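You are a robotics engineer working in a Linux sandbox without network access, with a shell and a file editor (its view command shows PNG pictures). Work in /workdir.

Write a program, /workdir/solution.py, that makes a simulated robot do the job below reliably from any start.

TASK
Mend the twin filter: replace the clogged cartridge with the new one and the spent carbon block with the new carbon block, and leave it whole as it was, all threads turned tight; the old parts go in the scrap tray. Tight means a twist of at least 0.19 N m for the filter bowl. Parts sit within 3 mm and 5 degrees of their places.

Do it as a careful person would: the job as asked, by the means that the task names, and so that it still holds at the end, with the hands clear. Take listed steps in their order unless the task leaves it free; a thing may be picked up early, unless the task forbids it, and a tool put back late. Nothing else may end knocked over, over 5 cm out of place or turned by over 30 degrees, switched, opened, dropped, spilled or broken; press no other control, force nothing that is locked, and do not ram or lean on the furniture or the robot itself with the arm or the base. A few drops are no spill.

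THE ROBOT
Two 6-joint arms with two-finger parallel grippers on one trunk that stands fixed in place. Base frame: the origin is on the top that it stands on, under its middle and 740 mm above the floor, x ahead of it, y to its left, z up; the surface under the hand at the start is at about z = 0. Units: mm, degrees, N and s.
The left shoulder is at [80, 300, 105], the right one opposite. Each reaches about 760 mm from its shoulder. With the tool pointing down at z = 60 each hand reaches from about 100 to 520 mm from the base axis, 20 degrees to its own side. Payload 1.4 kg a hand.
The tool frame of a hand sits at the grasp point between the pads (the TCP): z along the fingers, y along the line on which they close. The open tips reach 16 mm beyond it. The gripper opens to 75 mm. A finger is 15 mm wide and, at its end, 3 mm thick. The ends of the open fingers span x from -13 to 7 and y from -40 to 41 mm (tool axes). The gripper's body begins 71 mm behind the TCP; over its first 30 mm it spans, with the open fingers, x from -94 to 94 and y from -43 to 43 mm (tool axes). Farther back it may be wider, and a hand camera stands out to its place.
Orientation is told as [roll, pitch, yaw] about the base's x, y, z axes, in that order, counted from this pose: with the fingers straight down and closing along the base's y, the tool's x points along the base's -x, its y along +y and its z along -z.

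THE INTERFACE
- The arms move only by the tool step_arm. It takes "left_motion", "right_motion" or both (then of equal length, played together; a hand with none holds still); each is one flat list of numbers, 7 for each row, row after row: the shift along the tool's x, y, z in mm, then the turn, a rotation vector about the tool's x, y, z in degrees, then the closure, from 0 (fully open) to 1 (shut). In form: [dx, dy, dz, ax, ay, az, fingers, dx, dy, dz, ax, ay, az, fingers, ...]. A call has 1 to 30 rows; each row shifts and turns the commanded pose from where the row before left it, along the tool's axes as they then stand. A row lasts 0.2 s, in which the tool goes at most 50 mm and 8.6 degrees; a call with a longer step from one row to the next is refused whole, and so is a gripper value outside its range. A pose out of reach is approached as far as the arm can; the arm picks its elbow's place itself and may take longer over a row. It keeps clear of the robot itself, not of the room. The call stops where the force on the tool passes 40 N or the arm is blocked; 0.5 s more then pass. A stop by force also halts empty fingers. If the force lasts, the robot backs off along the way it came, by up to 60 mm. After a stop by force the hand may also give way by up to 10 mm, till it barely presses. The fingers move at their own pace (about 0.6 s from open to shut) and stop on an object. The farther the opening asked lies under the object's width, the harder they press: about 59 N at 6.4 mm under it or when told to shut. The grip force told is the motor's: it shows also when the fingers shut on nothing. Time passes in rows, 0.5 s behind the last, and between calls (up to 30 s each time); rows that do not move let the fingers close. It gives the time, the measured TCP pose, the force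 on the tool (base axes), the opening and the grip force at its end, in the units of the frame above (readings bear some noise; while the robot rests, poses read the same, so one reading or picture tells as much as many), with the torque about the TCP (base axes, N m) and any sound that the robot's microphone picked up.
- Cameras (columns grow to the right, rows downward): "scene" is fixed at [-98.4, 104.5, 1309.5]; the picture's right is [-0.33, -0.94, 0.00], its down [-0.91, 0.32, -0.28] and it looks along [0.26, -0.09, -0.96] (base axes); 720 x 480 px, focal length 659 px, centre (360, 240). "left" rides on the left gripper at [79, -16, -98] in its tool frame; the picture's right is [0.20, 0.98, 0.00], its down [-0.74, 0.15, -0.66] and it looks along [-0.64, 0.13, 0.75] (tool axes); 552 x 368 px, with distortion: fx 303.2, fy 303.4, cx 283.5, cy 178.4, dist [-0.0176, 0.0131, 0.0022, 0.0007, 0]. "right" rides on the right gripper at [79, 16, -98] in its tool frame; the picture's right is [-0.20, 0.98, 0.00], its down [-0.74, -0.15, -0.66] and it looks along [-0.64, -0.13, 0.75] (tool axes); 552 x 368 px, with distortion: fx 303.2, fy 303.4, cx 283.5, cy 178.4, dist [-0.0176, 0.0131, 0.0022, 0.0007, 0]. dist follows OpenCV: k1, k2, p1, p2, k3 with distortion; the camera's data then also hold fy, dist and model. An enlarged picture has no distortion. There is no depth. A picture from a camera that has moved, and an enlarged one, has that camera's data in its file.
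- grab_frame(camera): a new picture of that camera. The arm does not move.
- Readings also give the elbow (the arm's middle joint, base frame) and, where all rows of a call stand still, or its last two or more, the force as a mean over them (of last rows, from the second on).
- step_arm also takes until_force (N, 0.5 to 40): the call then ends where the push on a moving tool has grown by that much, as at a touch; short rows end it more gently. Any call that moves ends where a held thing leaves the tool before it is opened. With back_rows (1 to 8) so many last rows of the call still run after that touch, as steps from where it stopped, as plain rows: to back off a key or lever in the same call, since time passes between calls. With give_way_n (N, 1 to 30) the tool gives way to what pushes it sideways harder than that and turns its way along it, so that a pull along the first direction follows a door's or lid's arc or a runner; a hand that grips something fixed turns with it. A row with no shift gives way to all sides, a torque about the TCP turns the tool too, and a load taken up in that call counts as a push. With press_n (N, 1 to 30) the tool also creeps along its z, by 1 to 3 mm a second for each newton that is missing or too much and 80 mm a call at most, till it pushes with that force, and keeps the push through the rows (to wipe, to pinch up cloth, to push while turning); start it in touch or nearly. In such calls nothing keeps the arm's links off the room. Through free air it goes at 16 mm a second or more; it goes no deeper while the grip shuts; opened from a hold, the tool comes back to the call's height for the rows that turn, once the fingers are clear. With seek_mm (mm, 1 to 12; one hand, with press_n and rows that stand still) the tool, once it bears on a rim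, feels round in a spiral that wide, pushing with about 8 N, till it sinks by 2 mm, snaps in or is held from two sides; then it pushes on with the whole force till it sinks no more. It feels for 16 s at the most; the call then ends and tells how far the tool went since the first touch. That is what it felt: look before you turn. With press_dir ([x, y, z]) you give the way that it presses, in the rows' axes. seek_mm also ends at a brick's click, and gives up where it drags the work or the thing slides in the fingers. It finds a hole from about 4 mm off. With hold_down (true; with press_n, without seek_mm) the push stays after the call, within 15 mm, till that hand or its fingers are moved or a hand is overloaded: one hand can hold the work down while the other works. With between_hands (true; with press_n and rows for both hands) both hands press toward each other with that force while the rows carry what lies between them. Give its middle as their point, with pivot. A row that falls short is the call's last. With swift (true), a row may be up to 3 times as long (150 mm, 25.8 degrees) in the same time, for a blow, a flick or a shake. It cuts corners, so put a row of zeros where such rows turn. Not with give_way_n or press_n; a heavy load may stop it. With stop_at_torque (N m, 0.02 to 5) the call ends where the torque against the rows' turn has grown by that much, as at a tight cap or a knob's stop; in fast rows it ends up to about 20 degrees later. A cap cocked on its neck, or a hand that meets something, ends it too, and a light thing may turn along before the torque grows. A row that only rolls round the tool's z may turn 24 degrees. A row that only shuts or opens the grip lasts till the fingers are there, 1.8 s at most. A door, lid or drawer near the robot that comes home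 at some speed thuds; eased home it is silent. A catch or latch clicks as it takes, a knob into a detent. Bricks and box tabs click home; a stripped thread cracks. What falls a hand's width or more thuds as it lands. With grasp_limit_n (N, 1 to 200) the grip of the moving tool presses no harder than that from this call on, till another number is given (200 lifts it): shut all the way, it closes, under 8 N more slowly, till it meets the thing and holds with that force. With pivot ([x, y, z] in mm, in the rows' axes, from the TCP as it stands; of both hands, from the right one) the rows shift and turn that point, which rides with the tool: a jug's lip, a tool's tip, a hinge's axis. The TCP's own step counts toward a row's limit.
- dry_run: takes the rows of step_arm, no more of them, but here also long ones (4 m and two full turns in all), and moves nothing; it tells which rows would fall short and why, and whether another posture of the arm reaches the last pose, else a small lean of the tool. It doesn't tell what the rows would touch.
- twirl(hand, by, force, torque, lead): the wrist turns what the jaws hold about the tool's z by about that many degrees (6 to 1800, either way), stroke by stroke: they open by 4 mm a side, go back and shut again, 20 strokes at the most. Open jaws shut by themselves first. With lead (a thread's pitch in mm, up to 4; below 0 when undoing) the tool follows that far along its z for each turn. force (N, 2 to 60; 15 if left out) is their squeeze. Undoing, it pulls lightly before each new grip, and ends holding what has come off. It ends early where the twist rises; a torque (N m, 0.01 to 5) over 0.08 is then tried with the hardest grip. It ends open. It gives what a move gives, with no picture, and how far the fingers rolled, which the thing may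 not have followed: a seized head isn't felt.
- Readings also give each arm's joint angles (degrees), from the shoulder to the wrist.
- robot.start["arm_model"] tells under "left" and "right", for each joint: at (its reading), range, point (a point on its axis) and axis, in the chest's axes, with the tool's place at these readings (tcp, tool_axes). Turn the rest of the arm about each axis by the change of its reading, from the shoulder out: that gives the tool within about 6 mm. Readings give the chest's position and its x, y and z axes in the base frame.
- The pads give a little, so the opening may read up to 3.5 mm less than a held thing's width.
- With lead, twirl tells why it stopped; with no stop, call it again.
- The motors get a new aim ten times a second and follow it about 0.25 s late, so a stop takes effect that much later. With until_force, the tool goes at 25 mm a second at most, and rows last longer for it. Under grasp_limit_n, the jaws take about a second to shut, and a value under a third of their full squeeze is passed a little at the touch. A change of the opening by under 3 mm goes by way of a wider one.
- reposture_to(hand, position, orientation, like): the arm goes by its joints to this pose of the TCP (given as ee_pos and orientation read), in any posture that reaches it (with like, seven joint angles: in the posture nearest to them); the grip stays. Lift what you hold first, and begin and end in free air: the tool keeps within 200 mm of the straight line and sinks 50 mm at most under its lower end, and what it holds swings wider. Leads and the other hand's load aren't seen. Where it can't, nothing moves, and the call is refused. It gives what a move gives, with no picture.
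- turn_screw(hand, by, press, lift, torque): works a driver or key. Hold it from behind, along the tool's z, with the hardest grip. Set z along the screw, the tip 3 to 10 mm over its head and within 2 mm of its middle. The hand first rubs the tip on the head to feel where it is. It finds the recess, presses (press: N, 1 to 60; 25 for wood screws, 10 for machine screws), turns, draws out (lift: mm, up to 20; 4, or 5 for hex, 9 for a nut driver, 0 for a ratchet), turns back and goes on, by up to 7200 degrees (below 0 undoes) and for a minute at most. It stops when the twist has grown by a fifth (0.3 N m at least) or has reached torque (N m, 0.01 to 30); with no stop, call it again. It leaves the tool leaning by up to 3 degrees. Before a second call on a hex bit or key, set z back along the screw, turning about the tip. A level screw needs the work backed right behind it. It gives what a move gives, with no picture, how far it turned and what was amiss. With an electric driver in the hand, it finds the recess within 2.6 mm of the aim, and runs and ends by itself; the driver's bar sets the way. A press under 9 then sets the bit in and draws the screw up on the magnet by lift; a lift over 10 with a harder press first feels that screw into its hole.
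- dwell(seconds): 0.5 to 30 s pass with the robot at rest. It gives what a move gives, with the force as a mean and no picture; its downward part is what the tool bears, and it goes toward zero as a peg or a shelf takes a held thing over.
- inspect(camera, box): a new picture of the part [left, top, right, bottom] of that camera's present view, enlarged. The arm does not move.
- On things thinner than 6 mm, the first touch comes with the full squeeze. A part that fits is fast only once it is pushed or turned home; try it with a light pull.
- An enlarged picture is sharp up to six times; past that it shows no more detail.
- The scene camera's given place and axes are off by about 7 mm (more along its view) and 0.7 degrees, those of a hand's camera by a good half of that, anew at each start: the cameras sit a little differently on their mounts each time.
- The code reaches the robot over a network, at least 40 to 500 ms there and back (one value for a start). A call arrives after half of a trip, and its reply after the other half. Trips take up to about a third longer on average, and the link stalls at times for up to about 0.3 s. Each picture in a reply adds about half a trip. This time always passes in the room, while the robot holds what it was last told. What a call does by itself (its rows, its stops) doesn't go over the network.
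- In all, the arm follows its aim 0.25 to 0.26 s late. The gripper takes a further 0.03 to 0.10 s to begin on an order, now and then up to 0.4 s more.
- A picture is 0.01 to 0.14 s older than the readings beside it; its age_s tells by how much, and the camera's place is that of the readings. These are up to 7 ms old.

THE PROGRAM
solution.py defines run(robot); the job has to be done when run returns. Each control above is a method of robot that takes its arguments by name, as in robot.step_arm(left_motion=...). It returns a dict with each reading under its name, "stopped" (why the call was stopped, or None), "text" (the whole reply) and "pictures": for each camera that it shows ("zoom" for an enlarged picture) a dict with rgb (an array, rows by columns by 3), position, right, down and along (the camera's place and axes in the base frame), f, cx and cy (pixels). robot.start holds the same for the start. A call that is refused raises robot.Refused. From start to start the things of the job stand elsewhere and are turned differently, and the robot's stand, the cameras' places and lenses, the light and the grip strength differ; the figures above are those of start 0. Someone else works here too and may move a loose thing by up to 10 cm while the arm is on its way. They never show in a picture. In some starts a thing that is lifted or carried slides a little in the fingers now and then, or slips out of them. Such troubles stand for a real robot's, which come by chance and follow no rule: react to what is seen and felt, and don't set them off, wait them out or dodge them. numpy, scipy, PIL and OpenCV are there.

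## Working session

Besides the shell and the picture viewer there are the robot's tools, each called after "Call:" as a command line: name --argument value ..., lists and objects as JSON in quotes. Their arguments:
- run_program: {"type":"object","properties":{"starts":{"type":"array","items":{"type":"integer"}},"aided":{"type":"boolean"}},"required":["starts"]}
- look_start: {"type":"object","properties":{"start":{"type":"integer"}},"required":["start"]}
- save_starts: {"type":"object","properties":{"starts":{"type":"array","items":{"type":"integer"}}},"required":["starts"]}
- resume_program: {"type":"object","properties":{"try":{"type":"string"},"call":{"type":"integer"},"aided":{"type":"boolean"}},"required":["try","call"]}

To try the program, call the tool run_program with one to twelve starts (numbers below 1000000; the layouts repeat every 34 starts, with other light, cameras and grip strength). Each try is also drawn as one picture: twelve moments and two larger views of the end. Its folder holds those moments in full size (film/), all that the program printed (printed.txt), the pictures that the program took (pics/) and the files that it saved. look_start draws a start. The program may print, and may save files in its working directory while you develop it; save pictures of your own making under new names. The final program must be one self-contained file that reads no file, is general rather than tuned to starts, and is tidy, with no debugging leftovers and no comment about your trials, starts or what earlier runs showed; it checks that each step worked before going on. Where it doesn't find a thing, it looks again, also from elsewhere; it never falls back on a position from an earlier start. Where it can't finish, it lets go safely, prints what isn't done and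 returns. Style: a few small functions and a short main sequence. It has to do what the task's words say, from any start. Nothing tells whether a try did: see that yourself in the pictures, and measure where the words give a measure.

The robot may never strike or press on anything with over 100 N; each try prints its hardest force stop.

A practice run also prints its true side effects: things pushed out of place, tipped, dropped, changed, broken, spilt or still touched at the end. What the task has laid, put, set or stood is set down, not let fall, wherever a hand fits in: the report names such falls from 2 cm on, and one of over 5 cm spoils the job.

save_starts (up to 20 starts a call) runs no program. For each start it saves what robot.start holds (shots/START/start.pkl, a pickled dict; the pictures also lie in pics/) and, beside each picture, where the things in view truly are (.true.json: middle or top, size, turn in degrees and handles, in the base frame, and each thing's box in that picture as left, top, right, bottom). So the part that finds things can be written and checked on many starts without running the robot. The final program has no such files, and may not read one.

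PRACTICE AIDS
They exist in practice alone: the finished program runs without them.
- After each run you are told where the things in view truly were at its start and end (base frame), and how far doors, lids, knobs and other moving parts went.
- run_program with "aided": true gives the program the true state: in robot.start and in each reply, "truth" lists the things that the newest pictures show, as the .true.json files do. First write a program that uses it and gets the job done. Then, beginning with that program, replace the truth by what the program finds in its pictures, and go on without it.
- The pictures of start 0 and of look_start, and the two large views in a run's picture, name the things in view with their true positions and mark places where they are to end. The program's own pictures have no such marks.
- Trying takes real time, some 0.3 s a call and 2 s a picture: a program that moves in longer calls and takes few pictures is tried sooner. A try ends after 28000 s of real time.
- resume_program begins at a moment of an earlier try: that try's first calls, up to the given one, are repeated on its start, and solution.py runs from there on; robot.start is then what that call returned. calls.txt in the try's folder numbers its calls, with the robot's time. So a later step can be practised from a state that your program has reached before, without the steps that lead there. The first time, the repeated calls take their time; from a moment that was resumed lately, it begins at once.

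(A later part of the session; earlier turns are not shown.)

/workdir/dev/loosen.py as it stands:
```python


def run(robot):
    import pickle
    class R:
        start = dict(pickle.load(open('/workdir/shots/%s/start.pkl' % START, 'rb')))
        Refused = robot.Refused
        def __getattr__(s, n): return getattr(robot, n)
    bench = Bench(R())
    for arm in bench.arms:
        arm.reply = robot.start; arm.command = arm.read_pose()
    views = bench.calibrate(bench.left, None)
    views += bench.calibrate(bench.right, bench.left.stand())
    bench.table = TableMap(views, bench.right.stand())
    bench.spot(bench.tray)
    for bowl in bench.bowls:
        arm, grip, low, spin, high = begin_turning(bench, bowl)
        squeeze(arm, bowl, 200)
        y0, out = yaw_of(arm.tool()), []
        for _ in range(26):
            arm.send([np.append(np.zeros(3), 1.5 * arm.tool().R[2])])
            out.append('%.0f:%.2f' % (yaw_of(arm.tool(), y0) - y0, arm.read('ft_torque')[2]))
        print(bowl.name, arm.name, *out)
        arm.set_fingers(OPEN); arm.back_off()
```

View /workdir/t.png

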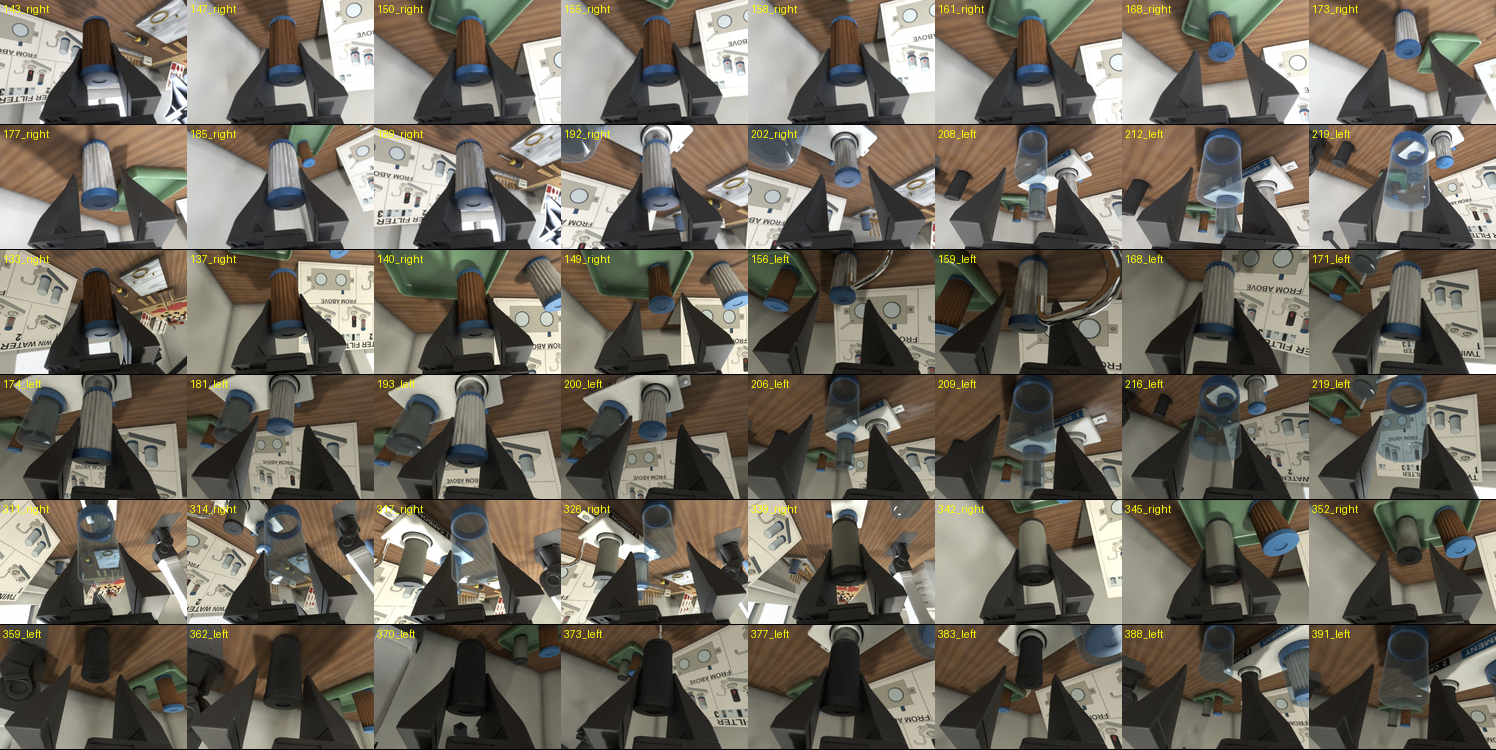

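Call:
save_starts --starts '[2043,2060]'

```text
shots/2043: start.pkl, pics/000_scene.true.json, pics/000_right.true.json, pics/000_left.true.json
shots/2060: start.pkl, pics/000_scene.true.json, pics/000_right.true.json, pics/000_left.true.json
```

Call:
resume_program --try "runs/032_start2043" --call 427 --aided true

```text
start 2043: the program ran to its end; ended at 861 s after 125 calls; force stops 0; side effects: none; picture: runs/034_start2043/film.png
truly, at the start (base frame, mm): new cartridge middle [256.0, -311.0, 46.0], turned -139.0 degrees; new carbon block middle [163.0, -240.0, 46.0], turned 56.0 degrees; filter bowl middle [360.0, 22.0, 80.0], turned -90.0 degrees; filter bowl middle [360.0, -82.0, 80.0], turned -90.0 degrees; clogged cartridge middle [360.0, 22.0, 74.0], turned -90.0 degrees; spent carbon block middle [360.0, -82.0, 74.0], turned -90.0 degrees; scrap top [426.0, -293.0, 4.0], turned -44.0 degrees; scrap tray middle [426.0, -293.0, 15.0], turned -44.0 degrees; cross screwdriver middle [485.0, 390.0, 15.0], turned -90.0 degrees; bare marble slab middle [350.0, 450.0, 16.0], turned -90.0 degrees; finished plate stand middle [670.0, 510.0, 64.0], turned -90.0 degrees; twin filter leaflet middle [678.0, -13.0, 133.0], turned -91.0 degrees
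truly, at the end (base frame, mm): new cartridge middle [360.0, 22.0, 74.0], turned -67.0 degrees; new carbon block middle [360.0, -82.0, 74.0], turned 103.0 degrees; filter bowl middle [360.0, 22.0, 80.0], turned 37.0 degrees; filter bowl middle [360.0, -82.0, 80.0], turned -115.0 degrees; clogged cartridge middle [455.0, -320.0, 50.0], turned -140.0 degrees; spent carbon block middle [396.0, -265.0, 50.0], turned 163.0 degrees; scrap tray middle [426.0, -293.0, 15.0], turned -44.0 degrees; bare marble slab middle [350.0, 450.0, 16.0], turned -90.0 degrees; cross screwdriver middle [485.0, 390.0, 15.0], turned -90.0 degrees; twin filter leaflet middle [678.0, -13.0, 133.0], turned -91.0 degrees; rail screw middle [319.0, 666.0, 22.0], turned 90.0 degrees; long peg middle [319.0, 706.0, 59.0], turned 90.0 degrees; finished plate stand middle [670.0, 510.0, 64.0], turned -90.0 degrees
sediment bowl left 0:-0.21 1:-0.28 2:-0.35 3:-0.28 5:-0.37 7:-0.34 8:-0.27 10:-0.34 11:-0.24 13:-0.22 14:-0.18 16:-0.22 18:-0.17 20:-0.17 21:-0.15 22:-0.10 24:-0.09 25:-0.07 27:-0.09 29:-0.05 30:-0.03 32:-0.06 33:0.00 35:-0.02 36:-0.01 38:-0.04
carbon bowl right 0:-0.26 1:-0.34 2:-0.32 4:-0.33 5:-0.36 7:-0.34 9:-0.29 10:-0.29 11:-0.26 13:-0.27 15:-0.19 16:-0.19 18:-0.16 20:-0.14 21:-0.16 23:-0.16 24:-0.13 26:-0.10 28:-0.09 29:-0.04 31:-0.07 32:-0.07 34:-0.04 35:-0.07 37:-0.06 38:-0.02
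```

```bash
cd /workdir; (cat /tmp/final_v1.py dev/loosen.py; echo "START = 2060") > solution.py
```

```text
(no output)
```

Call:
resume_program --try "runs/032_start2060" --call 448 --aided true

```text
start 2060: the program crashed; ended at 821 s after 53 calls; force stops 0; side effects: none; picture: runs/035_start2060/film.png
truly, at the start (base frame, mm): new cartridge middle [304.0, -296.0, 46.0], turned 90.0 degrees; new carbon block middle [316.0, -175.0, 46.0], turned -9.0 degrees; filter bowl middle [360.0, 122.0, 80.0], turned -90.0 degrees; filter bowl middle [360.0, 18.0, 80.0], turned -90.0 degrees; clogged cartridge middle [360.0, 122.0, 74.0], turned -90.0 degrees; spent carbon block middle [360.0, 18.0, 74.0], turned -90.0 degrees; scrap top [467.0, -221.0, 4.0], turned -92.0 degrees; scrap tray middle [467.0, -221.0, 15.0], turned -92.0 degrees; cross screwdriver middle [485.0, 490.0, 15.0], turned -90.0 degrees; twin filter leaflet middle [570.0, 104.0, 133.0], turned -94.0 degrees; bare marble slab middle [350.0, 550.0, 16.0], turned -90.0 degrees; finished plate stand middle [670.0, 610.0, 64.0], turned -90.0 degrees
truly, at the end (base frame, mm): new cartridge middle [360.0, 122.0, 74.0], turned -169.0 degrees; new carbon block middle [360.0, 18.0, 74.0], turned 2.0 degrees; filter bowl middle [360.0, 122.0, 80.0], turned -109.0 degrees; filter bowl middle [360.0, 18.0, 80.0], turned -62.0 degrees; clogged cartridge middle [472.0, -181.0, 50.0], turned -128.0 degrees; spent carbon block middle [467.0, -261.0, 50.0], turned 171.0 degrees; scrap top [467.0, -221.0, 4.0], turned -92.0 degrees; scrap tray middle [467.0, -221.0, 15.0], turned -92.0 degrees; cross screwdriver middle [485.0, 490.0, 15.0], turned -90.0 degrees; bare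 marble slab middle [350.0, 550.0, 16.0], turned -90.0 degrees; twin filter leaflet middle [570.0, 104.0, 133.0], turned -94.0 degrees; cutlery beaker middle [15.0, 525.0, 43.0], turned -92.0 degrees
Traceback (most recent call last):
  File "solution.py", line 1444, in run
    arm, grip, low, spin, high = begin_turning(bench, bowl)
                                 ~~~~~~~~~~~~~^^^^^^^^^^^^^
  File "solution.py", line 1255, in begin_turning
    low, high = stroke_range(bench, arm, bowl, grip)
                ~~~~~~~~~~~~^^^^^^^^^^^^^^^^^^^^^^^^
  File "solution.py", line 1247, in stroke_range
    return [([middle] + list(takewhile(clear, middle + sense * np.arange(0, 101, 5))))[-1] for sense in (-1, 1)]
                        ~~~~^^^^^^^^^^^^^^^^^^^^^^^^^^^^^^^^^^^^^^^^^^^^^^^^^^^^^^^^^
  File "solution.py", line 1246, in clear
    return bench.clearance(arm.bulk(tools, OPEN), posts) > 2 and all(arm.solve(tool) is not None for tool in tools)
           ~~~~~~~~~~~~~~~^^^^^^^^^^^^^^^^^^^^^^^^^^^^^^
  File "solution.py", line 974, in clearance
    np.maximum(abs(self.beyond_tray(points) + 2) - 6, z - TRAY.height)) - radii
                   ~~~~~~~~~~~~~~~~^^^^^^^^
  File "solution.py", line 812, in beyond_tray
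    return beyond((points - self.tray.pose.p) @ self.tray.pose.R, *TRAY_SIZE)
                            ^^^^^^^^^^^^^^^^
AttributeError: 'NoneType' object has no attribute 'p'
```

```bash
cd /workdir; cp /tmp/final_v1.py solution.py; md5sum solution.py runs/032_start2040/solution.py
```

```text
1242b67215d326a722e5699ccc29116a  solution.py
1242b67215d326a722e5699ccc29116a  runs/032_start2040/solution.py
```

```bash
cd /workdir; md5sum solution.py /tmp/final_v1.py runs/032_start2040/solution.py; sed -i 's/^    bench.spot(bench.tray)$/    bench.tray.pose = upright([107, -291, 0], -92)/' dev/loosen.py; grep -n "tray" dev/loosen.py; (cat /tmp/final_v1.py dev/loosen.py; echo "START = 2060") > solution.py; python -m py_compile solution.py
```

```text
1242b67215d326a722e5699ccc29116a  solution.py
1242b67215d326a722e5699ccc29116a  /tmp/final_v1.py
1242b67215d326a722e5699ccc29116a  runs/032_start2040/solution.py
15:    bench.tray.pose = upright([107, -291, 0], -92)
```

```bash
cd /workdir; md5sum solution.py /tmp/final_v1.py; tail -40 solution.py
```

```text
3a9feeb6dddc33127bf748fcd5a55ff4  solution.py
1242b67215d326a722e5699ccc29116a  /tmp/final_v1.py
    bench = Bench(robot)
    to_do = [step for bowl, old, new in zip(bench.bowls, bench.old, bench.new)
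             for step in ((put_aside, bowl), (take_out, old), (put_in, new), (put_on, bowl))]
    to_do += [(scrap, old) for old in bench.old]
    try:
        survey(bench)
        while to_do:
            action, thing = to_do[0]
            action(bench, thing)
            to_do.pop(0)
    except (Trouble, robot.Refused) as trouble:
        left = (f"{action.__name__.replace('_', ' ')} the {thing.name}" for action, thing in dict.fromkeys(to_do))
        print(f"Stopped: {trouble}. Not done: {', '.join(left)}.")
    for arm in bench.arms:
        stand_down(bench, arm)


def run(robot):
    import pickle
    class R:
        start = dict(pickle.load(open('/workdir/shots/%s/start.pkl' % START, 'rb')))
        Refused = robot.Refused
        def __getattr__(s, n): return getattr(robot, n)
    bench = Bench(R())
    for arm in bench.arms:
        arm.reply = robot.start; arm.command = arm.read_pose()
    views = bench.calibrate(bench.left, None)
    views += bench.calibrate(bench.right, bench.left.stand())
    bench.table = TableMap(views, bench.right.stand())
    bench.tray.pose = upright([107, -291, 0], -92)
    for bowl in bench.bowls:
        arm, grip, low, spin, high = begin_turning(bench, bowl)
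        squeeze(arm, bowl, 200)
        y0, out = yaw_of(arm.tool()), []
        for _ in range(26):
            arm.send([np.append(np.zeros(3), 1.5 * arm.tool().R[2])])
            out.append('%.0f:%.2f' % (yaw_of(arm.tool(), y0) - y0, arm.read('ft_torque')[2]))
        print(bowl.name, arm.name, *out)
        arm.set_fingers(OPEN); arm.back_off()
START = 2060
```

Call:
resume_program --try "runs/032_start2060" --call 448 --aided true

```text
start 2060: the program ran to its end; ended at 897 s after 122 calls; force stops 0; side effects: none; picture: runs/036_start2060/film.png
truly, at the start (base frame, mm): new cartridge middle [304.0, -296.0, 46.0], turned 90.0 degrees; new carbon block middle [316.0, -175.0, 46.0], turned -9.0 degrees; filter bowl middle [360.0, 122.0, 80.0], turned -90.0 degrees; filter bowl middle [360.0, 18.0, 80.0], turned -90.0 degrees; clogged cartridge middle [360.0, 122.0, 74.0], turned -90.0 degrees; spent carbon block middle [360.0, 18.0, 74.0], turned -90.0 degrees; scrap top [467.0, -221.0, 4.0], turned -92.0 degrees; scrap tray middle [467.0, -221.0, 15.0], turned -92.0 degrees; cross screwdriver middle [485.0, 490.0, 15.0], turned -90.0 degrees; twin filter leaflet middle [570.0, 104.0, 133.0], turned -94.0 degrees; bare marble slab middle [350.0, 550.0, 16.0], turned -90.0 degrees; finished plate stand middle [670.0, 610.0, 64.0], turned -90.0 degrees
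truly, at the end (base frame, mm): new cartridge middle [360.0, 122.0, 74.0], turned -169.0 degrees; new carbon block middle [360.0, 18.0, 74.0], turned 2.0 degrees; filter bowl middle [360.0, 122.0, 80.0], turned -71.0 degrees; filter bowl middle [360.0, 18.0, 80.0], turned -25.0 degrees; clogged cartridge middle [472.0, -181.0, 50.0], turned -128.0 degrees; spent carbon block middle [467.0, -261.0, 50.0], turned 171.0 degrees; scrap top [467.0, -221.0, 4.0], turned -92.0 degrees; twin filter leaflet middle [570.0, 104.0, 133.0], turned -94.0 degrees; scrap tray middle [467.0, -221.0, 15.0], turned -92.0 degrees
sediment bowl left 0:-0.29 1:-0.34 2:-0.33 3:-0.32 5:-0.35 6:-0.36 8:-0.31 10:-0.29 11:-0.25 13:-0.25 14:-0.19 16:-0.22 17:-0.13 19:-0.19 21:-0.20 22:-0.12 24:-0.13 26:-0.14 27:-0.13 28:-0.06 30:-0.04 31:-0.08 33:-0.08 35:-0.07 36:-0.07 38:-0.08
carbon bowl left 0:-0.22 1:-0.32 2:-0.34 3:-0.41 5:-0.43 6:-0.29 8:-0.37 10:-0.26 11:-0.30 13:-0.28 14:-0.21 16:-0.27 18:-0.20 19:-0.26 21:-0.20 22:-0.14 24:-0.11 25:-0.12 27:-0.12 29:-0.04 30:-0.01 32:-0.07 33:-0.11 34:-0.06 36:-0.07 37:-0.03
```

```bash
cd /workdir; cp /tmp/final_v1.py solution.py; md5sum solution.py runs/032_start2040/solution.py; python -m py_compile solution.py && echo ok; grep -nE "open\(|pickle|truth|START|/workdir|imwrite|DEV" solution.py; wc -l solution.py; tail -22 solution.py
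```

```text
1242b67215d326a722e5699ccc29116a  solution.py
1242b67215d326a722e5699ccc29116a  runs/032_start2040/solution.py
ok
1427 solution.py
        arm.load = None
        arm.set_fingers(OPEN)
        arm.come_clear()
        arm.retire()


def run(robot):
    bench = Bench(robot)
    to_do = [step for bowl, old, new in zip(bench.bowls, bench.old, bench.new)
             for step in ((put_aside, bowl), (take_out, old), (put_in, new), (put_on, bowl))]
    to_do += [(scrap, old) for old in bench.old]
    try:
        survey(bench)
        while to_do:
            action, thing = to_do[0]
            action(bench, thing)
            to_do.pop(0)
    except (Trouble, robot.Refused) as trouble:
        left = (f"{action.__name__.replace('_', ' ')} the {thing.name}" for action, thing in dict.fromkeys(to_do))
        print(f"Stopped: {trouble}. Not done: {', '.join(left)}.")
    for arm in bench.arms:
        stand_down(bench, arm)
```

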